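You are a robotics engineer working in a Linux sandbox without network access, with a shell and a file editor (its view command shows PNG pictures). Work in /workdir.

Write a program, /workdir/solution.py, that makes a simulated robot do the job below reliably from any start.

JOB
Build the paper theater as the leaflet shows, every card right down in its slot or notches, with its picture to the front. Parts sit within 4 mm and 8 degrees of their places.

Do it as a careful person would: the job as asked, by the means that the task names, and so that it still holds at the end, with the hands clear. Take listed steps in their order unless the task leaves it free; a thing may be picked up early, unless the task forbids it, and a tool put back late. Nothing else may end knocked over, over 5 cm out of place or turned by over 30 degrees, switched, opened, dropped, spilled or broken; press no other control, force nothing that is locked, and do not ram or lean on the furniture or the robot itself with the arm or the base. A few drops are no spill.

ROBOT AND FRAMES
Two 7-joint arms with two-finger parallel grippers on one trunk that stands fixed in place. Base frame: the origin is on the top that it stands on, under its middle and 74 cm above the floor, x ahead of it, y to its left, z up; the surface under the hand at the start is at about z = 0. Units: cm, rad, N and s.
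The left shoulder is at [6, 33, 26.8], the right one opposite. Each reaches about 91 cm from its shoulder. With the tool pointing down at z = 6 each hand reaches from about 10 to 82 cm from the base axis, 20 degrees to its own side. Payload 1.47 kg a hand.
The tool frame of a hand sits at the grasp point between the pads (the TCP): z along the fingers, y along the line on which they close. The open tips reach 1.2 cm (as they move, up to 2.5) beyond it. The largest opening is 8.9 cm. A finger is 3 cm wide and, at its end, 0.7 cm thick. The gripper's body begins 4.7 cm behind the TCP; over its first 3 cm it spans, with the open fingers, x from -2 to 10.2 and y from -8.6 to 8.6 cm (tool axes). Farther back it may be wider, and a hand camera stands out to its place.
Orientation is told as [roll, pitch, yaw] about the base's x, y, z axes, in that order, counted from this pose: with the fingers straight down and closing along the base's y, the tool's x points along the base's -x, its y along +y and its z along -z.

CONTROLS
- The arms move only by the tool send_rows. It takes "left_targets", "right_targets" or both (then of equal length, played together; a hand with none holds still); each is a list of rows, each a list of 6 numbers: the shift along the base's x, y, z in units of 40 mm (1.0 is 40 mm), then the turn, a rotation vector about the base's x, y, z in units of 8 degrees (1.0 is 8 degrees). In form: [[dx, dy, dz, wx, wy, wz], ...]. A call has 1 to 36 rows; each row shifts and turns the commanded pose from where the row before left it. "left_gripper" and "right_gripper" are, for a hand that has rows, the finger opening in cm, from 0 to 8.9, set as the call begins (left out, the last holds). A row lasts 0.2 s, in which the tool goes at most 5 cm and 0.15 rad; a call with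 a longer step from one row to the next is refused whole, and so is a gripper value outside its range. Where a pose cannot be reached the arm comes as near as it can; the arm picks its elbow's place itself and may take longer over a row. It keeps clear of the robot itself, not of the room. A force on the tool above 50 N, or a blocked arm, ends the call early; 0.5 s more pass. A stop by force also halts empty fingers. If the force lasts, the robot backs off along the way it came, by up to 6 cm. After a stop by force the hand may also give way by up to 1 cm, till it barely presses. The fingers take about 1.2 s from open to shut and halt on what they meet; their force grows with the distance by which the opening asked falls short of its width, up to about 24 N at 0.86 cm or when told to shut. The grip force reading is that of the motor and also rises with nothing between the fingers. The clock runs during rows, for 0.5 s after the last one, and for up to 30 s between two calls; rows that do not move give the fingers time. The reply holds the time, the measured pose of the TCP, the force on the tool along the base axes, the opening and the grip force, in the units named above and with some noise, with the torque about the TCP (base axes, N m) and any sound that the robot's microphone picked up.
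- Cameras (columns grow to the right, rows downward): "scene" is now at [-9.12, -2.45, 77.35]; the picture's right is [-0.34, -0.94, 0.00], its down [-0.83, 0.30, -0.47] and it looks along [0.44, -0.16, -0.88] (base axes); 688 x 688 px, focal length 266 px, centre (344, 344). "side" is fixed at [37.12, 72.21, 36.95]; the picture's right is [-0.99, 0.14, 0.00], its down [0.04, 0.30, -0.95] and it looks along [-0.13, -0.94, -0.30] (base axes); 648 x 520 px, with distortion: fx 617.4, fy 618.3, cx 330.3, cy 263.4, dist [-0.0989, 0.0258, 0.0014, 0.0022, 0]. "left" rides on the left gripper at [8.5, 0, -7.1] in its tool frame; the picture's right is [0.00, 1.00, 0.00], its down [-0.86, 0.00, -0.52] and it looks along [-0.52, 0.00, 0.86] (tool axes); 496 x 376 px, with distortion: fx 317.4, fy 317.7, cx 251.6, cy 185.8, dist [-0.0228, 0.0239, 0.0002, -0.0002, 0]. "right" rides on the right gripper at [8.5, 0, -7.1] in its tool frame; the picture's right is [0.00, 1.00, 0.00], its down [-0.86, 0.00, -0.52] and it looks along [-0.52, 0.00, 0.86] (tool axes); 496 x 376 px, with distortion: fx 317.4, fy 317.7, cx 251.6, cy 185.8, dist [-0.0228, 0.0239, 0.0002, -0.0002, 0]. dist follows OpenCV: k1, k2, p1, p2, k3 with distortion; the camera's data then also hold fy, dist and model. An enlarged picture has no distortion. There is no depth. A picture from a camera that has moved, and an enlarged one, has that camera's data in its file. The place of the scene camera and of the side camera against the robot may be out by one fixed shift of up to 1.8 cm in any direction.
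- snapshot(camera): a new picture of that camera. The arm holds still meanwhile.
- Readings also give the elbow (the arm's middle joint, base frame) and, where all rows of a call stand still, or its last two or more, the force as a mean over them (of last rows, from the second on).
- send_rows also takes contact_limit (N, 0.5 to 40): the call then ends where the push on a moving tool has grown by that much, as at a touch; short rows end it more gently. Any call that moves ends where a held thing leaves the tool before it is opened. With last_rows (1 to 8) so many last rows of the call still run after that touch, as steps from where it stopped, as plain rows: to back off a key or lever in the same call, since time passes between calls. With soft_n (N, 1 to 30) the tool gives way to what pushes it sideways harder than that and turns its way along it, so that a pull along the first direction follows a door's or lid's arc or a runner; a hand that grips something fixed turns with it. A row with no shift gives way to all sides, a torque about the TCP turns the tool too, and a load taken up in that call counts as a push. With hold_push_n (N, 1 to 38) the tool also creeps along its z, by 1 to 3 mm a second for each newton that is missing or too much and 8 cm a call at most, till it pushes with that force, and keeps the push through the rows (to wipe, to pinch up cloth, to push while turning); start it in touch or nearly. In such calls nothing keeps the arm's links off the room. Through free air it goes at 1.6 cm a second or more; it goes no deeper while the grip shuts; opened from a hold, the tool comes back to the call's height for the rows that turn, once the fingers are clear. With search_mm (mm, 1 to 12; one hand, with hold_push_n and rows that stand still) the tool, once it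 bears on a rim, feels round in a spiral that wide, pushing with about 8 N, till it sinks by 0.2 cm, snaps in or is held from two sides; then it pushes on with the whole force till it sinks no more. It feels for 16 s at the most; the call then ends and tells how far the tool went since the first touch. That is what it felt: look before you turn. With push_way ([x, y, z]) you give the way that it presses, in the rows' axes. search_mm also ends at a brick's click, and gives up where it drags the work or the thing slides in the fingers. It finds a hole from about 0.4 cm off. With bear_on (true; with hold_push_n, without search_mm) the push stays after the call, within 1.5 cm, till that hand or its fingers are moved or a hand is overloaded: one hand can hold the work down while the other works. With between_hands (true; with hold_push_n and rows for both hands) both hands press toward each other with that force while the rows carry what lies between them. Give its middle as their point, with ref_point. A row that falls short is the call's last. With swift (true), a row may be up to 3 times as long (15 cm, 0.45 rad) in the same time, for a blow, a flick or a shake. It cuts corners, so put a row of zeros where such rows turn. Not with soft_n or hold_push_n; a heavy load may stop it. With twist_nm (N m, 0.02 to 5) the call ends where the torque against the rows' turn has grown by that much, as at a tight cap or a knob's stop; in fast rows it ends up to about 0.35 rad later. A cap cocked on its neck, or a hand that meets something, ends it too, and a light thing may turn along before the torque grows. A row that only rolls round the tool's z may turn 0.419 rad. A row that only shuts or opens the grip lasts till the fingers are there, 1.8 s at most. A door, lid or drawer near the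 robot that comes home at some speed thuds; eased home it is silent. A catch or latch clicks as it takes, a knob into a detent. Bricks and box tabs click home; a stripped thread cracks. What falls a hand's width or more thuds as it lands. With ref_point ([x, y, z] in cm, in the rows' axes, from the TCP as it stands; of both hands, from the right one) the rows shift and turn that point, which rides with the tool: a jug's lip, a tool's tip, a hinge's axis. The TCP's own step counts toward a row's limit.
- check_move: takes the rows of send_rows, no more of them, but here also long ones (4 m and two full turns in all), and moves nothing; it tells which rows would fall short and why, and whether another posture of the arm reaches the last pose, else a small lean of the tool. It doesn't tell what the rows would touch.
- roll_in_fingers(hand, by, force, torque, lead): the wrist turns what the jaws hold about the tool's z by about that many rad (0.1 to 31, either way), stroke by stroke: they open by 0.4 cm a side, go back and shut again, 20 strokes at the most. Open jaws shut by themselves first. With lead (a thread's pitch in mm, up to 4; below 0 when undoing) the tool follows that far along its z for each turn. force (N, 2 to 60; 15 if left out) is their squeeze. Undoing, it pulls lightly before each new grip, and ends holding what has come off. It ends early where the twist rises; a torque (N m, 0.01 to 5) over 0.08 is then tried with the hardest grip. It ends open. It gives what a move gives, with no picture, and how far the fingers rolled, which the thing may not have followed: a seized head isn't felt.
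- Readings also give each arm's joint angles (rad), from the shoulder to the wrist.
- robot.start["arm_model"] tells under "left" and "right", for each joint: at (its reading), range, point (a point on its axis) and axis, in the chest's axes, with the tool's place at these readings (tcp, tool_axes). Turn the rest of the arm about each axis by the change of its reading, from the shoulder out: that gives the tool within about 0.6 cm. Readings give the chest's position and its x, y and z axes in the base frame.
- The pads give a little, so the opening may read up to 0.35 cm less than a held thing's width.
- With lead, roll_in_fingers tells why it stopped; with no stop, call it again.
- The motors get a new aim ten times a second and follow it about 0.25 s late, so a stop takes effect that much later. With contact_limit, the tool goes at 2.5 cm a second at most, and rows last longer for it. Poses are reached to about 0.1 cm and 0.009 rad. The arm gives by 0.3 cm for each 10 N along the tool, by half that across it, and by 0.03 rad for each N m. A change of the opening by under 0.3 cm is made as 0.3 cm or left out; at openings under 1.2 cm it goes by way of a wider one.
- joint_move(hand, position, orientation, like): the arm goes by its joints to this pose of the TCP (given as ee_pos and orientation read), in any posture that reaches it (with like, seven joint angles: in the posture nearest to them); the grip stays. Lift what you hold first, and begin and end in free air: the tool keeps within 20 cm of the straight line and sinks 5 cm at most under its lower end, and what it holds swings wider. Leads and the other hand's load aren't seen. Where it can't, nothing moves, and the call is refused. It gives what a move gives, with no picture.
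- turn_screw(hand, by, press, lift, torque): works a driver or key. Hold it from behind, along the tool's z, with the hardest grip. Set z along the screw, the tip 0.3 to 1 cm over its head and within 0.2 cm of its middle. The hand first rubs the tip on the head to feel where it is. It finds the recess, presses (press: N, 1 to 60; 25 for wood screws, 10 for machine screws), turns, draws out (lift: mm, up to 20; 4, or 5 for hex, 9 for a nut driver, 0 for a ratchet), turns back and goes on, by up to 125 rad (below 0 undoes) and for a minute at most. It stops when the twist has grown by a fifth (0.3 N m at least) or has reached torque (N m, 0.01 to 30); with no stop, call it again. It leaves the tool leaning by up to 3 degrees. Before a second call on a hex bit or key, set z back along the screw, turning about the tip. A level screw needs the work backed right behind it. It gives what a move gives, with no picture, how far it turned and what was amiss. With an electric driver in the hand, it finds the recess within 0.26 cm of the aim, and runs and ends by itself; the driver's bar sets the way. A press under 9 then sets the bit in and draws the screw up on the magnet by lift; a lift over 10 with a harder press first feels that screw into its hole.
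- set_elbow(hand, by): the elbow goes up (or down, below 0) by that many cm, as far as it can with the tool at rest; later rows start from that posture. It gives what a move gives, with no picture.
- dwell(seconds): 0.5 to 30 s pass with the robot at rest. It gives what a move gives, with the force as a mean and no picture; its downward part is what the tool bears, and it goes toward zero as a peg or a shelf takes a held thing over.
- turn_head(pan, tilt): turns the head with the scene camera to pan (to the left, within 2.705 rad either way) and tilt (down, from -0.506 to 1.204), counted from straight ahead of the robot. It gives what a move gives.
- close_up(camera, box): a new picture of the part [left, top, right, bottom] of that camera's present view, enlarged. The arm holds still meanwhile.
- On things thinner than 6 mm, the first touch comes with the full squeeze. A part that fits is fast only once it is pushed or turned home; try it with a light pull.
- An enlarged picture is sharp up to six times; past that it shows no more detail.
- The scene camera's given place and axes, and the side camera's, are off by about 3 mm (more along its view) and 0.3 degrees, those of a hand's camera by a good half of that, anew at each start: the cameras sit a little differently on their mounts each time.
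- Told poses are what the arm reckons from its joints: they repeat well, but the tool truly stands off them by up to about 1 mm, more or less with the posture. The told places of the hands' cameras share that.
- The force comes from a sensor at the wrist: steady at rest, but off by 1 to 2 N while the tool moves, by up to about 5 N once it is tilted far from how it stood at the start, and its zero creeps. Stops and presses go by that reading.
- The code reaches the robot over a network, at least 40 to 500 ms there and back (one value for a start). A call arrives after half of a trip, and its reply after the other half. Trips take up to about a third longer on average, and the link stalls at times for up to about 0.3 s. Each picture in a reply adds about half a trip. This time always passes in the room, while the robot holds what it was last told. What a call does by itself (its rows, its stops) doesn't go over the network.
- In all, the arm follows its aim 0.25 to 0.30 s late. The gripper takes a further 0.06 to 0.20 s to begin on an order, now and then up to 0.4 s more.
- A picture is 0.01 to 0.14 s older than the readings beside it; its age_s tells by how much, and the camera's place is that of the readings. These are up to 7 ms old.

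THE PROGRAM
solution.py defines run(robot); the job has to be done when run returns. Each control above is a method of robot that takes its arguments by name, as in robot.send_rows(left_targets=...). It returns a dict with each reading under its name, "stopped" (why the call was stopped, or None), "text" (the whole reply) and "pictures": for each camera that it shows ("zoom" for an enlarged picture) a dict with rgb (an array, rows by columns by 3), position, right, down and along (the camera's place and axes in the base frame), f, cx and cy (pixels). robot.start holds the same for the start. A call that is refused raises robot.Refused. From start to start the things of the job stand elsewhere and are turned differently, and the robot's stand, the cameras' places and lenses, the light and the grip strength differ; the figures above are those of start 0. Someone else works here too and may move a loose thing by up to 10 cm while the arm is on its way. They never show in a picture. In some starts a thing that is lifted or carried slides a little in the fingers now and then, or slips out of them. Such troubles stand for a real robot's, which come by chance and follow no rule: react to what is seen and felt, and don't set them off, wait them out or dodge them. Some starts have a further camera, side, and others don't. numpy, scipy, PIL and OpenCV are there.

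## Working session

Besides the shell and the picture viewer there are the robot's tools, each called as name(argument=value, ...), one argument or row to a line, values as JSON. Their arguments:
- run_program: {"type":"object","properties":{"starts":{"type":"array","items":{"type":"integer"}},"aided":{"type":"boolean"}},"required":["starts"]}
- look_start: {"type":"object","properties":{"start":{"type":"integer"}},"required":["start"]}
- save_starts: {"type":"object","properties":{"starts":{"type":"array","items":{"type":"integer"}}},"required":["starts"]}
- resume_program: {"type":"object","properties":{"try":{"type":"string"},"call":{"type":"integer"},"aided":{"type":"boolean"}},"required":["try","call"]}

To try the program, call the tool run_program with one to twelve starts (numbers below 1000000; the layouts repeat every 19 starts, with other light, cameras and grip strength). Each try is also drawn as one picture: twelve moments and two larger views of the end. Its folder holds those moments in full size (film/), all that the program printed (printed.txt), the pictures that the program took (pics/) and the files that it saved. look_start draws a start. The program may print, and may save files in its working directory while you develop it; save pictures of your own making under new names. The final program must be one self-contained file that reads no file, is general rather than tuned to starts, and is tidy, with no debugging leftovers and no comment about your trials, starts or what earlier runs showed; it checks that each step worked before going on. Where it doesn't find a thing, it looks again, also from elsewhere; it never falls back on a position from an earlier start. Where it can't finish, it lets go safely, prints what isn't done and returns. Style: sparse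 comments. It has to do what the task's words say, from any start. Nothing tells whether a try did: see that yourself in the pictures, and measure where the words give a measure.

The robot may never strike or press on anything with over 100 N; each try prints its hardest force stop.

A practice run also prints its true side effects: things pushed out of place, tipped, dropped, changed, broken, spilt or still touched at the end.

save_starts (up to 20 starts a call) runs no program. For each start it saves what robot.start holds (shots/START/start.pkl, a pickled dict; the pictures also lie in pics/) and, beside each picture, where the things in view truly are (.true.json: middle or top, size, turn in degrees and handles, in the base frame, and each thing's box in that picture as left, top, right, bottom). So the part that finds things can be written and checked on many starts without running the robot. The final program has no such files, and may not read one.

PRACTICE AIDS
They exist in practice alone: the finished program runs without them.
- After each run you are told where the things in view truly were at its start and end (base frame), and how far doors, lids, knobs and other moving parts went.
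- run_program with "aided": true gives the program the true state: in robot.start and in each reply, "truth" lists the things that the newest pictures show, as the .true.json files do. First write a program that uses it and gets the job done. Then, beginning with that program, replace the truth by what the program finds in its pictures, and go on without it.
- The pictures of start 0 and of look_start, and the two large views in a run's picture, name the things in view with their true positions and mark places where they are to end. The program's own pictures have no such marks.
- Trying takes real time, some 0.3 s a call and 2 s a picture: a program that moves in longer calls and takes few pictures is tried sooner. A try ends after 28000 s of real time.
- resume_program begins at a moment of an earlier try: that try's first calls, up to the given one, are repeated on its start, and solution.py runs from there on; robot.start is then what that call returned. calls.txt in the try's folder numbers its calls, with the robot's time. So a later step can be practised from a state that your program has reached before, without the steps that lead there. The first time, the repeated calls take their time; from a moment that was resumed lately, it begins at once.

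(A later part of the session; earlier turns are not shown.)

```bash
cd /workdir && wc -l src/*.py dev/*.py && cat src/a_kit.py
```

```text
   292 src/a_kit.py
   328 src/b_arm.py
   267 src/c_vision.py
   235 src/c_vision2.py
   309 src/c_vision3.py
   107 src/d_rig.py
   413 src/e_job.py
    20 dev/an.py
    25 dev/cards_rect.py
    11 dev/cards_rect2.py
    26 dev/ds.py
     6 dev/ed.py
    22 dev/kin0.py
    27 dev/kin1.py
    18 dev/layouts.py
    44 dev/lib0.py
    13 dev/mk.py
    16 dev/mont.py
    21 dev/p1.py
    62 dev/p2.py
    32 dev/p3.py
    19 dev/rl.py
    31 dev/slots.py
    22 dev/t_cmd.py
    21 dev/t_edge.py
    29 dev/t_face.py
    18 dev/t_fg.py
    41 dev/t_find.py
    15 dev/t_head.py
    16 dev/t_jm.py
    22 dev/t_plan.py
    15 dev/t_reach.py
    20 dev/t_reach2.py
    20 dev/t_ref.py
    16 dev/t_res.py
    27 dev/t_rim.py
    20 dev/t_salv.py
    16 dev/t_see.py
    36 dev/t_show.py
    12 dev/t_show2.py
   136 dev/wrap.py
    33 dev/x_data.py
    29 dev/x_drop.py
    18 dev/x_jm.py
    27 dev/x_jm2.py
    45 dev/x_lift.py
     4 dev/x_pics.py
    19 dev/x_probe.py
  3021 total
"""Builds the paper theater card by card, in the leaflet's order.

Lengths are in cm, angles in rad, poses are 4 x 4 matrices in the robot's base frame.
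A card's or board's own frame has x to the right (seen from the front), y to the back
and z up, with the origin under its middle.
"""
import contextlib
import copy
import functools
import itertools
import math
from collections import namedtuple

import cv2
import numpy as np
from scipy.ndimage import gaussian_filter, gaussian_filter1d, maximum_filter1d, uniform_filter
from scipy.sparse import csr_matrix
from scipy.sparse.csgraph import dijkstra
from scipy.spatial import KDTree
from scipy.spatial.transform import Rotation

HANDS = ("left", "right")
deg = math.radians


class Trouble(Exception):
    """A step did not work out."""


class OutOfReach(Trouble):
    """An arm cannot get to a pose."""


class Moved(Trouble):
    """A board is not where it was last seen."""

    def __init__(self, board):
        super().__init__(f"the {board.name} is not where it was")
        self.board = board


# ---------------------------------------------------------------- geometry

def shift(x=0.0, y=0.0, z=0.0):
    pose = np.eye(4)
    pose[:3, 3] = x, y, z
    return pose


def turn(x=0.0, y=0.0, z=0.0):
    pose = np.eye(4)
    pose[:3, :3] = cv2.Rodrigues(np.array([x, y, z], float))[0]
    return pose


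def nudge(move):
    return shift(*move[:3]) @ turn(*move[3:])


def planar(x, y, yaw):
    return shift(x, y) @ turn(z=yaw)


def yaw_of(pose):
    return math.atan2(pose[1, 0], pose[0, 0])


def levelled(pose):
    return planar(*pose[:2, 3], yaw_of(pose))


def wrap(angle):
    return (angle + np.pi) % (2 * np.pi) - np.pi


def apply(pose, points):
    return np.asarray(points, float) @ pose[:3, :3].T + pose[:3, 3]


def inverse(pose):
    return np.linalg.inv(pose)


def rotvec(matrix):
    return Rotation.from_matrix(matrix[..., :3, :3]).as_rotvec()


def norm(vectors):
    return np.linalg.norm(vectors, axis=-1)


def upright(outline, y=0.0):
    outline = np.asarray(outline, float)
    return np.insert(outline, 1, y, axis=-1)


def corners(box):
    return np.array([[x, y, z] for x in box[0:2] for y in box[2:4] for z in box[4:6]])


# ---------------------------------------------------------------- the kit

HALF_THICK = 0.15
TAB = 1.5


def mirrored(half):
    return half + [(-u, z) for u, z in half[::-1] if u]


def tab(half_width):
    return [(half_width - 0.2, 0), (half_width, 0.2), (half_width, TAB)]


def notch(u, edge, depth, funnel):
    """A funnelled notch, counter-clockwise; depth is below 0 in a top edge."""
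    way = np.sign(depth)
    side = [(0.18 + funnel, edge), (0.18, edge + way * funnel), (0.18, edge + depth)]
    return [(u - way * du, z) for du, z in side] + [(u + way * du, z) for du, z in side[::-1]]


def arc(u, z, a, b, start, end, count):
    return [(u + a * math.cos(t), z + b * math.sin(t))
            for t in np.radians(np.linspace(start, end, count))]


def tall_outline(half_tab):
    return mirrored(tab(half_tab) + [(9.5, TAB), (9.5, 14)] + notch(8, 14, -1.2, 0.3))


def hill_outline():
    crest = [(u, 6.7 + 0.8 * math.sin(math.pi * (u + 1.4) / 7.6)) for u in np.linspace(8.8, -8.8, 17)]
    foot = tab(7) + [(8.8, TAB)]
    return foot + crest + [(-u, z) for u, z in foot[::-1]]


def fence_outline():
    half = tab(6) + [(8, TAB), (8, 2.1)]
    for u in np.arange(7.5, 0, -1.25):
        half += [(u + 0.31, 2.1), (u + 0.31, 3.3), (u, 3.7), (u - 0.31, 3.3), (u - 0.31, 2.1)]
    return mirrored(half + [(0.31, 2.1), (0.31, 3.3), (0, 3.7)])


def hanger_outline(bar, ornaments):
    below = []
    for u, shape in ornaments:
        below += [(u - 0.25, bar)] + [(u + du, z) for du, z in shape] + [(u + 0.25, bar)]
    return (notch(-8, bar, 0.5, 0.3) + below + notch(8, bar, 0.5, 0.3)
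            + [(9.5, bar), (9.5, bar + 1.8), (-9.5, bar + 1.8), (-9.5, bar)])


ARCH_WINDOW = arc(0, 9.2, 7.4, 3.05, 180, 0, 15) + [(7.4, 2.35), (-7.4, 2.35)]
STAR = [(-0.25, 1.7), (-0.35, 1.5), (-1.14, 1.37), (-0.63, 0.77), (-0.7, 0), (0, 0.3),
        (0.7, 0), (0.63, 0.77), (1.14, 1.37), (0.35, 1.5), (0.25, 1.7)]
MOON = arc(0, 1.4, 1.4, 1.4, 100, 440, 18)
CLOUD = (arc(0, 1.2, 1.1, 1.1, 103, 160, 4) + arc(-1.1, 0.8, 0.8, 0.8, 90, 270, 7)
         + arc(1.2, 0.7, 0.7, 0.7, -90, 90, 7) + arc(0, 1.2, 1.1, 1.1, 12, 77, 4))
PINE = mirrored(tab(1.2) + [(1.4, TAB), (1.4, 1.9), (0.5, 1.9), (0.5, 2.5), (2.7, 2.5), (1.4, 4.3),
                            (2.2, 4.3), (1.03, 6.1), (1.6, 6.1), (0, 9.3)])
COTTAGE = mirrored(tab(2) + [(2.5, TAB), (2.5, 4.5), (3.1, 4.5), (1.9, 6.9)])
COTTAGE[7:7] = [(1.5, 6.9), (1.5, 7.7), (0.85, 7.7), (0.85, 6.9)]
HEDGEHOG = (tab(1.7) + [(2.7, TAB), (3.25, 1.8), (2.95, 2.27), (3.38, 2.72), (2.95, 3.1), (3.25, 3.55),
                        (2.7, 3.77), (2.8, 4.3), (2.2, 4.4), (2.2, 4.95), (1.3, 5.2), (0.3, 5.4),
                        (-0.7, 5.1), (-1.7, 4.3), (-3.6, 3.25), (-3.6, 2.95), (-2.4, 2.1), (-2.4, TAB)]
            + [(-u, z) for u, z in tab(1.7)[::-1]])
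TOADSTOOL = mirrored(tab(0.9) + [(1.1, TAB), (0.65, 4.1)] + arc(0, 4.1, 2.1, 2.2, 0, 82, 7))
RAIL = mirrored(notch(6, 0, 1.0, 0.4) + [(7.5, 0), (7.5, 3.4)] + notch(2.4, 3.4, -0.9, 0.28))

Grip = namedtuple("Grip", "u z lean cost")


class Board:
    """The theater's base or a card holder: a slotted block; a slot is (u, v, half length)."""

    def __init__(self, name, half_depth, top, slots):
        self.name = name
        self.half_size = (10.5, half_depth)
        self.top = top
        self.slots = slots
        self.pose = None
        self.just_found = False


class Berth:
    """Where a card stands on a board, and how deep it goes in there."""

    def __init__(self, board, local, depth):
        self.board, self.local, self.depth = board, local, depth
        self.is_slot = local[2, 3] < board.top

    @property
    def pose(self):
        return self.board.pose @ self.local


class Card:
    """A part of the kit: its shape, its berths in the holders and in the theater, and where it is now."""

    def __init__(self, name, hue, outline, rests, seats, grips, releases=(np.eye(4),), window=None):
        self.name, self.hue, self.rests, self.seats = name, hue, rests, seats
        self.grips, self.releases = grips, releases
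        self.berth, self.home = rests[0], False
        self.is_like_wood = 15 < hue < 50
        self.loops = [np.array(loop, float) for loop in (outline, window) if loop]
        u, z = self.loops[0].T
        self.height, self.half_width = z.max(), np.abs(u).max()
        self.crown, self.half_foot = u[z > self.height - 0.005].mean(), np.abs(u[z < 0.05]).max()
        self.mask = mask = np.zeros((150, 200), np.uint8)
        cv2.fillPoly(mask, [np.round(loop * 10 + (100, 0)).astype(np.int32) for loop in self.loops], 1)
        self.inside, self.fine = (upright(np.argwhere(mask[::step, ::step].T) * step / 10 - (10, 0)) for step in (6, 2))
        self.centre = self.fine.mean(0)
        self.points = np.vstack([self.inside, upright(outline_samples(self.loops, 0.6)[0]), upright(self.loops[0])])
        self.strips = []
        for row in range(0, 150, 5):
            ends = np.flatnonzero(np.diff(np.r_[0, mask[row:row + 5].any(0), 0])) / 10 - 10.05
            self.strips += [(a, b, row / 10, min(row / 10 + 0.5, self.height)) for a, b in ends.reshape(-1, 2)]


def outline_samples(loops, step, margin=0.0):
    """Evenly spread points on counter-clockwise loops, and the outward normals there."""
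    points, normals = [], []
    for loop in loops:
        loop = np.asarray(loop, float)
        for a, b in zip(loop, np.roll(loop, -1, 0)):
            length = norm(b - a)
            if length > 2 * margin + 0.05:
                along = (b - a) / length
                count = max(1, round((length - 2 * margin) / step))
                for s in margin + (np.arange(count) + 0.5) * (length - 2 * margin) / count:
                    points.append(a + s * along)
                    normals.append((along[1], -along[0]))
    return np.array(points), np.array(normals)


def top_grips(z, places=(0,), lowest=0.0, cost=0.0):
    """Finger tips at height z of the card, upright or leaning in the card's plane."""
    return [Grip(u - 0.8 * math.sin(lean), max(z, lowest + 1.55 * abs(math.sin(lean))), lean,
                 cost + 0.25 * abs(u - places[0]) + 2.7 * abs(lean))
            for u in places for lean in np.radians([0, 15, -15, 28, -28, 40, -40])]


def end_grips(height_left, height_right):
    """Leaning grips at a card's ends, which keep the knuckles beside a taller neighbour."""
    return [Grip(side * u, z, side * deg(lean), cost)
            for u, lean, cost in ((8.3, 36, 0), (7.8, 45, 0.5), (8.5, 30, 0.35))
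            for side, z in ((-1, height_left), (1, height_right))]


def part_way(depth, tilt):
    """Where the night sky leaves the knuckles no room, a card is let go part way in, tilted forward."""
    return shift(z=TAB) @ turn(x=deg(tilt)) @ shift(z=-depth)


def make_kit():
    """The base, the two holders, and the cards in the leaflet's order."""
    base = Board("theater base", 7.6, 2.2, [(0, 6, 8.17), (0, 3.6, 7.17), (-4.6, 1.2, 1.37), (3.4, 1.2, 2.17),
                                            (-1.2, -1.2, 1.87), (5.6, -1.2, 1.07), (0, -3.6, 6.17), (0, -6, 7.67)])
    rows = [(0, v, 9.97) for v in (-7.2, -3.6, 0, 3.6, 7.2)]
    one, two = (Board(f"holder of the {tallest}", 8.8, 1.8, rows) for tallest in ("night sky", "stage arch"))

    def packed(holder, u, v):
        return [Berth(holder, shift(u, v, 0.5) @ turn(z=yaw), 1.3) for yaw in (0, np.pi)]

    def slot(u, v):
        return [Berth(base, shift(u, v, 0.7), TAB)]

    def across(u):
        return [Berth(base, shift(u, 0, 12.5) @ turn(z=deg(yaw)), 2.2) for yaw in (90, -90)]

    def hung(v, z):
        return [Berth(base, shift(0, v, z), 1.4)]

    rail_grips = top_grips(1.7, (0, 4.4, -4.4), 1.6)
    return base, (one, two), [
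        Card("night sky", 228, tall_outline(8), packed(one, 0, 7.2), slot(0, 6),
             top_grips(8.8) + top_grips(11.3, cost=4)),
        Card("hill", 165, hill_outline(), packed(two, 0, 3.6) + packed(one, 0, 7.2), slot(0, 3.6),
             end_grips(4.1, 3.7) + top_grips(6.7, (2.4,), cost=1), (np.eye(4), part_way(0.45, 7))),
        Card("pine tree", 125, PINE, packed(one, 5.2, 0), slot(-4.6, 1.2), top_grips(7.5), [part_way(0.8, 2)]),
        Card("cottage", 25, COTTAGE, packed(two, 4, -3.6), slot(3.4, 1.2), top_grips(5.4), [part_way(0.55, 5)]),
        Card("hedgehog", 22, HEDGEHOG, packed(one, -4.2, 0), slot(-1.2, -1.2), top_grips(3.2, (0.5,))),
        Card("toadstool", 10, TOADSTOOL, packed(two, -5, -3.6), slot(5.6, -1.2), top_grips(4.1)),
        Card("fence", 95, fence_outline(), packed(one, 0, -7.2), slot(0, -3.6), top_grips(1.85, (0, 3.75, -3.75), 1.8)),
        Card("stage arch", 345, tall_outline(7.5), packed(two, 0, 7.2), slot(0, -6),
             top_grips(10.3) + top_grips(11.6, cost=4), window=ARCH_WINDOW),
        Card("left rail", 32, RAIL, packed(two, 0, -7.2), across(-8), rail_grips),
        Card("right rail", 32, RAIL, packed(one, 0, -3.6), across(8), rail_grips),
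        Card("moon hanger", 48, hanger_outline(5.2, ((-2.6, STAR), (3, MOON))), packed(one, 0, 3.6),
             hung(2.4, 9.3), top_grips(3.4)),
        Card("cloud hanger", 262, hanger_outline(3.9, ((-4.8, CLOUD), (4.8, CLOUD))), packed(two, 0, 0),
             hung(-2.4, 10.6), top_grips(2.1, lowest=1.8)),
    ]
```

```bash
cd /workdir && cat src/b_arm.py
```

```text
# ---------------------------------------------------------------- the arms

TOOL_DOWN = np.diag([-1.0, 1, -1, 1])
TIP = 2.45

# Spheres (link, x, y, z, radius) round the right arm stretched upward, from its shoulder.
LINK_SPHERES = np.array([
    (0, 0, 0, -23, 5.5), (0, 0, 0, -17, 4.8), (0, 0, 0, -11, 4.8), (1, 0, 0, -5, 4.8), (1, 0, 0, 0, 5.3),
    (2, 0, 7, 0, 4.8), (2, 0, 7, 5.5, 4.6), (2, 0, 6.5, 11, 4.6), (2, 0, 0, 12, 4.8), (2, 0, 0, 17, 4.6),
    (3, 0, 0, 22, 4.8), (3, 2, 2, 26, 5), (3, 5.2, 2, 29.3, 5.2),
    (4, 5.2, -6.5, 29.3, 4.8), (4, -2.5, -6, 36.5, 4.8), (4, -2.5, 0, 37, 4.8), (4, -2.5, 0, 42.5, 4.6),
    (4, -2.5, 0, 48, 4.4), (5, -2.5, -1, 53, 4.2), (5, -2.5, -4, 58.5, 3.8), (5, -2.5, -3.5, 63.5, 4.2),
    (6, -2.5, 2, 63.5, 4.2), (6, -6.5, 1, 63.5, 4.2), (6, -10.1, 0, 62, 4.2), (6, -10.1, 0, 68, 4.2)])
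HAND_SPHERES = np.array([
    (0, 0, -16, 4.3), (0, 2, -12, 3.6), (0, -2, -12, 3.6), (0, 2.6, -7, 3.1), (0, -2.6, -7, 3.1),
    (0, 4.5, -4.2, 1.6), (0, -4.5, -4.2, 1.6), (0, 0, -2.5, 2.7), (0, 0, 0.8, 2),
    (9.3, 0, -8.2, 2.2), (6, 0, -10.8, 1.5), (-4.4, 0, -10, 2.5)])
MAST_SPHERES = np.array([(0, 0, 3.5, 5.5), (0, 0, 10.5, 3.5), (4, 0, 10.5, 2.4), (6, 1.2, 10.5, 1.5),
                         (6, -1.2, 10.5, 1.5), (-12, 0, 78, 9)]
                        + [(3.2 - 0.29 * z, 0, z, 2.8) for z in range(15, 72, 4)])


def other_hand(hand):
    return HANDS[1 - HANDS.index(hand)]


def hand_boxes(opening):
    """Boxes (x, x, y, y, z, z) round the gripper, in the tool frame."""
    gap = opening / 2
    sided = [(1.55, 0, 0.72, -1.6, TIP), (0.8, 0.7, 1.4, -1.9, 1.55), (1.4, 0.3, 1.7, -2.2, -1.6),
             (0.9, 1.2, 2.3, -2.8, -2.1), (1.4, 0.3, 2.0, -4.7, -2.2), (0.9, 1.8, 3.0, -4.2, -2.8),
             (0.65, 2.8, 5.25, -6, -3.45)]
    boxes = [(-x, x, *sorted((side * (gap + inner), side * (gap + outer))), back, front)
             for x, inner, outer, back, front in sided for side in (-1, 1)]
    return np.array(boxes + [(-2.2, 2.2, -5.1, 5.1, -5.7, -4.7), (-2.7, 2.7, -5.1, 5.1, -10, -5.7),
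                             (-3.7, 3.7, -4.9, 4.9, -19, -10),
                             (-5.8, -3, -2, 2, -11.9, -8.2), (7.6, 11, -1.3, 1.3, -9.9, -6.5),
                             (3, 9, -0.6, 0.6, -12.8, -9)])


def box_distance(boxes, points):
    """The least distance from any of the points to any of the boxes; below 0 inside."""
    out = np.maximum(boxes[:, 0::2] - points[:, None], points[:, None] - boxes[:, 1::2])
    return (norm(np.maximum(out, 0)) + np.minimum(out.max(-1), 0)).min(initial=99.0)


def sphere_gap(a, b):
    """For each posture, the least gap between two sets of spheres (x, y, z, radius)."""
    distance = norm(a[..., :, None, :3] - b[..., None, :, :3])
    return (distance - a[..., :, None, 3] - b[..., None, :, 3]).min((-1, -2))


class Kinematics:
    """One arm's joints, for many postures at a time."""

    def __init__(self, name, start):
        model = start["arm_model"][name]
        chest = shift(*start["chest position"])
        chest[:3, :3] = np.array(start["chest axes"]).T
        self.side = 1 if name == "left" else -1
        self.low, self.high = np.array(model["range"]).T
        points, axes, undo = [], [], chest
        for point, axis, angle in zip(np.array(model["point"]), np.array(model["axis"]), model["at"]):
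            axis = axis / norm(axis)
            points.append(apply(undo, point))
            axes.append(undo[:3, :3] @ axis)
            undo = undo @ shift(*point) @ turn(*(-angle * axis)) @ shift(*-point)
        self.points, self.axes = np.array(points), np.array(axes)
        self.skews = np.cross(np.eye(3), self.axes[:, None])
        tool = shift(*model["tcp"]) @ turn(*rotvec(np.array(model["tool_axes"]).T))
        self.tool = undo @ tool
        self.links = np.r_[LINK_SPHERES[:, 0].astype(int), [7] * len(HAND_SPHERES)]
        self.centres = np.vstack([self.points[0] + LINK_SPHERES[:, 1:4] * (1, -self.side, 1),
                                  apply(self.tool, HAND_SPHERES[:, :3])])
        self.radii = np.r_[LINK_SPHERES[:, 4], HAND_SPHERES[:, 3]]

    def frames(self, q):
        sin, cos = np.sin(q)[..., None, None], np.cos(q)[..., None, None]
        steps = np.tile(np.eye(4), (len(q), 7, 1, 1))
        steps[..., :3, :3] += sin * self.skews + (1 - cos) * (self.skews @ self.skews)
        steps[..., :3, 3] = self.points - (steps[..., :3, :3] @ self.points[..., None])[..., 0]
        frames = [np.tile(np.eye(4), (len(q), 1, 1))]
        for joint in range(7):
            frames.append(frames[-1] @ steps[:, joint])
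        return np.stack(frames, 1)

    def tool_poses(self, q):
        return self.frames(q)[:, 7] @ self.tool

    def spheres(self, q):
        frames = self.frames(q)[:, self.links]
        centres = (frames[..., :3, :3] @ self.centres[..., None])[..., 0] + frames[..., :3, 3]
        return np.concatenate([centres, np.broadcast_to(self.radii[:, None], (*centres.shape[:2], 1))], -1)

    def solve(self, q, pose, rounds, free=False):
        """Least-motion postures for a tool pose, which of them reach it, and how nimble they are."""
        for _ in range(rounds + 1):
            frames = self.frames(q)
            tool = frames[:, 7] @ self.tool
            error = np.hstack([(pose[:3, 3] - tool[:, :3, 3]) / 30,
                               rotvec(pose[:3, :3] @ tool[:, :3, :3].transpose(0, 2, 1))])
            axes = (frames[:, :7, :3, :3] @ self.axes[..., None])[..., 0]
            points = (frames[:, :7, :3, :3] @ self.points[..., None])[..., 0] + frames[:, :7, :3, 3]
            jacobian = np.concatenate([np.cross(axes, tool[:, None, :3, 3] - points) / 30, axes], -1)
            square = jacobian.transpose(0, 2, 1) @ jacobian
            step = (jacobian @ np.linalg.solve(square + 1e-3 * np.eye(6), error[..., None]))[..., 0]
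            q = q + step * np.minimum(1, 0.6 / (np.abs(step).max(1, keepdims=True) + 1e-9))
            if free:
                q[:, 0::2] = wrap(q[:, 0::2])
            q = np.clip(q, self.low + 0.02, self.high - 0.02)
        return q, norm(error) < 0.003, np.sqrt(np.abs(np.linalg.eigvalsh(square)[:, 0]))

    def seeds(self, pose):
        reach = pose[:3, 3] - 25 * pose[:3, 2] - self.points[0]
        bearing = -self.side * math.atan2(reach[1], reach[0])
        usual = [(wrap(bearing + swing), lean, -swing, 2.2, twist, 1.2)
                 for swing in np.linspace(-1.6, 1.6, 9) for lean, twist in ((-0.6, -0.3 * swing), (0.3, 0))]
        return np.array([(*seed, roll) for seed in usual for roll in (-1.5, 1.5)])

    def joint_room(self, q):
        return np.minimum(q - self.low, self.high - q).min(-1)


def short_of(value, wanted):
    return np.maximum(wanted - value, 0)


Station = namedtuple("Station", "cost low posture")
Landing = namedtuple("Landing", "cost berth release station")
Plan = namedtuple("Plan", "cost hand hold pick landing")
CRUISE = 19.5
WALL = 62
TOO_COSTLY = 40
DETOUR = 9
DEEPEST_TOUCH = -0.25
PARKED = np.array([-1.25, -0.55, 0, 1.95, 0, 1.74, 0])
RELEASE_OPENING = 0.8


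def by_cost(option):
    return option.cost


def pick_opening(card):
    """Wide enough for a card that leans in its holder."""
    return 0.95 + 0.07 * card.height


def holding(grip, flip):
    """The card's pose in the frame of a tool that has this grip."""
    return inverse(shift(grip.u, 0, grip.z) @ turn(y=grip.lean) @ turn(z=flip) @ TOOL_DOWN @ shift(z=-TIP))


class Planner:
    """Chooses hands, grips and postures that keep clear of the robot and of what stands about."""

    def __init__(self, start, base, cards):
        self.arms = {hand: Kinematics(hand, start) for hand in HANDS}
        self.base, self.cards = base, cards

    def leaflet_gap(self, spheres):
        """The leaflet leans back from somewhere behind the base."""
        base = self.base
        foot = 43.0
        if base.pose is not None:
            foot = max(foot, base.pose[0, 3] + np.abs(base.pose[0, :2]) @ base.half_size + 1)
        x, z, radius = spheres[..., 0], spheres[..., 2], spheres[..., 3]
        return (np.maximum(0.81 * (foot - x) + 0.59 * z, z - 27) - radius).min(-1)

    def gaps(self, hand, q, carried=None, terrain=None):
        """The gaps of the arm and its load to the robot itself, to the room and to the table."""
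        arm = self.arms[hand]
        fixed = np.vstack([MAST_SPHERES, self.arms[other_hand(hand)].spheres(PARKED[None])[0] + (0, 0, 0, 1.6)])
        spheres, links = arm.spheres(q), arm.links
        if carried is not None:
            tools = arm.tool_poses(q)
            load = carried @ tools[:, :3, :3].transpose(0, 2, 1) + tools[:, None, :3, 3]
            spheres = np.concatenate([spheres, np.pad(load, ((0, 0), (0, 0), (0, 1)))], 1)
            links = np.r_[links, [7] * len(carried)]
        body = np.minimum.reduce([sphere_gap(spheres[:, links >= 5], spheres[:, links <= 2]) - 1.3,
                                  sphere_gap(spheres[:, links == 7], spheres[:, (links == 3) | (links == 4)]),
                                  sphere_gap(spheres[:, links >= 2], fixed)])
        bottoms, wrist = spheres[..., 2] - spheres[..., 3], (links >= 3) & (links <= 6)
        if terrain:
            room = (bottoms - terrain.around(spheres))[:, wrist].min(1)
        else:
            room = np.minimum(self.leaflet_gap(spheres), bottoms[:, wrist].min(1) - 15)
        return body, np.minimum(room, (WALL - spheres[..., 0] - spheres[..., 3]).min(1)), bottoms[:, links == 7].min(1)

    def route(self, hand, start, goal, carried=None):
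        """Postures through which the arm swings to a goal, above all that stands on the table."""
        def clearance(*postures):
            q = np.vstack([np.linspace(a, b, 16) for a, b in zip(postures, postures[1:])])
            body, room, height = self.gaps(hand, q, carried)
            return min(min(gap.min() - min(wanted, gap[0], gap[-1]), 0)
                       for gap, wanted in ((body, 1), (room, 1), (height, 18)))

        def legs(*postures):
            for a, b in zip(postures, postures[1:]):
                first, middle, last = arm.tool_poses(np.linspace(a, b, 3))[:, :3, 3]
                yield from np.linspace(a, b, 2 + int(math.sqrt(norm(middle - (first + last) / 2) / 16)))[1:]

        arm = self.arms[hand]
        if clearance(start, goal) > -0.4:
            return legs(start, goal)
        between = np.linspace(start, goal, 5)[1:4]
        detours = []
        for q, tool in zip(between, arm.tool_poses(between)):
            for rise, inward in ((8, 0), (16, 0), (8, 0.4), (16, 0.4), (16, 0.8)):
                toward = inward * ((32, 12 * arm.side) - tool[:2, 3])
                detours.append(arm.solve(q[None], shift(*toward, rise) @ tool, 8)[0][0])
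        via = max(detours, key=lambda q: clearance(start, q, goal) - 0.1 * (norm(q - start) + norm(goal - q)))
        return legs(start, via, goal) if clearance(start, via, goal) > clearance(start, goal) else legs(start, goal)

    def station(self, hand, low, rise=0.0, terrain=None, onward=()):
        """The best posture from which the tool goes straight down to a pose, and on through others."""
        arm = self.arms[hand]
        lowest, reached, _ = arm.solve(arm.seeds(low), low, 18, free=True)
        cost = np.zeros(reached.sum())
        for poses in (onward, [shift(z=height) @ low for height in np.linspace(0, rise, 1 + math.ceil(rise / 5))]):
            q = lowest[reached]
            for pose in poses:
                if not (cost < 99).any():
                    return Station(99, low, None)
                q, there, nimble = arm.solve(q, pose, 3)
                body, room, _ = self.gaps(hand, q, terrain=terrain)
                cost = np.maximum(cost, 99 * (~there | (body < 0) | (np.abs(q[:, 4]) > 2))
                                  + 0.6 * short_of(body, 4) ** 2 + 0.6 * short_of(room, 2) ** 2
                                  + 150 * short_of(arm.joint_room(q), 0.25) ** 2 + 200 * short_of(nimble, 0.2) ** 2
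                                  + 0.15 * (q[:, 2] ** 2 + q[:, 4] ** 2))
        return Station(cost.min(), low, q[cost.argmin()])

    def best_station(self, hand, poses):
        station = min((self.station(hand, pose) for pose in poses), key=by_cost)
        if station.cost > TOO_COSTLY:
            raise OutOfReach(f"the {hand} hand does not reach a place to look from")
        return station

    def show_stations(self, hand):
        """Stations in front of the boards at which either face of a held card is turned to the head camera."""
        side = self.arms[hand].side
        place = shift(15, 9 * side, 29) @ turn(z=deg(20) * side) @ turn(y=deg(30))
        return [self.station(hand, place @ turn(z=yaw) @ TOOL_DOWN) for yaw in (np.pi / 2, -np.pi / 2)]

    def view_station(self, hand, target, bearing):
        """A station from which a hand's camera looks at a point, slanting down along about this bearing."""
        stations = []
        for cost, swerve, slant in ((0, 0, 15), (1, 25, 15), (1, -25, 15), (1.5, 0, 0), (3, 30, 0), (3, -30, 0)):
            pose = shift(*target) @ turn(z=bearing + deg(swerve)) @ turn(y=-deg(slant)) @ TOOL_DOWN @ shift(4.5, 0, -22.5)
            station = self.station(hand, shift(z=short_of(pose[2, 3], CRUISE + 2)) @ pose)
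            stations.append(station._replace(cost=station.cost + cost))
            if station.cost < 1:
                break
        return min(stations, key=by_cost)

    def card_gap(self, tool, opening, skip):
        """The gap of the gripper to the standing cards on its way down to a pose."""
        points = np.vstack([apply(card.berth.pose, card.points) for card in self.cards if card.berth and card is not skip])
        points = points[norm(points[:, :2] - tool[:2, 3]) < 20]
        boxes = hand_boxes(opening)
        return min(box_distance(boxes, apply(inverse(shift(z=up) @ tool), points))
                   for up in (0, 1, 2.5, 5, 8)) - HALF_THICK

    def card_station(self, card, hand, hold, pose, opening, wanted_gap, limit=TOO_COSTLY):
        """The station above the tool's pose for a card's pose; hold is the card's pose in the tool frame."""
        tool = pose @ inverse(hold)
        crowding = 20 * short_of(self.card_gap(tool, opening, card), wanted_gap) ** 2
        if crowding > limit:
            return Station(99, tool, None)
        station = self.station(hand, tool, max(CRUISE - pose[2, 3], 9))
        return station._replace(cost=station.cost + crowding)

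    def landing(self, card, hand, hold, seats, rests, limit=TOO_COSTLY):
        """The best berth for a card held so: a seat, or else a rest in a holder, where it can be taken anew."""
        best = Landing(limit, None, None, None)
        choices = ([(0, seat, release) for seat in seats for release in card.releases]
                   + [(DETOUR, rest, np.eye(4)) for rest in rests])
        for cost, berth, release in choices:
            pose = berth.pose @ release
            lowest = min(apply(pose @ inverse(hold), corners(box))[:, 2].min() for box in hand_boxes(RELEASE_OPENING))
            gap = self.card_gap(pose @ inverse(hold), RELEASE_OPENING, card)
            if cost < best.cost and lowest > berth.board.top + 0.05 and gap > DEEPEST_TOUCH:
                station = self.card_station(card, hand, hold, pose, RELEASE_OPENING, 0.3, best.cost - cost)
                best = min(best, Landing(cost + station.cost + release[2, 3], berth, release, station), key=by_cost)
        return best

    def press_plan(self, card, joints):
        """The hand, the card's pose in its frame and the station for pressing on a card's highest point."""
        options = []
        for hand in HANDS:
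            for yaw in np.radians([0, 90, 180, 270]):
                hold = inverse(shift(card.crown, 0, card.height) @ turn(z=yaw) @ TOOL_DOWN @ shift(z=-TIP))
                station = self.card_station(card, hand, hold, card.berth.pose, 0, 0.5)
                if station.cost < TOO_COSTLY:
                    options.append((station.cost + 0.3 * norm(station.posture - joints[hand]), hand, hold, station))
        if not options:
            raise Trouble("no hand reaches the card's top")
        return min(options, key=lambda option: option[0])[1:]

    def plan(self, card, failed):
        """The best way to take a card from its holder; ways like those that have failed count as worse."""
        places = [card.berth.pose[:3, 3], self.base.pose[:3, 3]]
        rests = [rest for rest in card.rests[::2] if rest.board is not card.berth.board]
        options = []
        for hand in HANDS:
            far = sum(short_of(55, norm(place - self.arms[hand].points[0])) for place in places)
            for grip in card.grips:
                for flip in (0, np.pi):
                    hold = holding(grip, flip)
                    doubt = sum(2 + 6 * np.allclose(plan.hold, hold) for plan in failed if plan.hand == hand)
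                    camera_above = hold[0, 2] > -0.1
                    if camera_above:
                        options.append((0.03 * far + grip.cost + doubt, hand, hold))
        best = Plan(TOO_COSTLY, *[None] * 4)
        for cost, hand, hold in sorted(options, key=lambda option: option[0]):
            if cost + 0.3 >= best.cost:
                break
            pick = self.card_station(card, hand, hold, card.berth.pose, pick_opening(card), 0.5, best.cost - cost)
            cost += pick.cost
            if cost < best.cost:
                landing = self.landing(card, hand, hold, card.seats, rests, best.cost - cost)
                if landing.berth:
                    best = Plan(cost + landing.cost, hand, hold, pick, landing)
        if best.hand is None:
            raise Trouble("no hand reaches both the card and its place")
        return best
```

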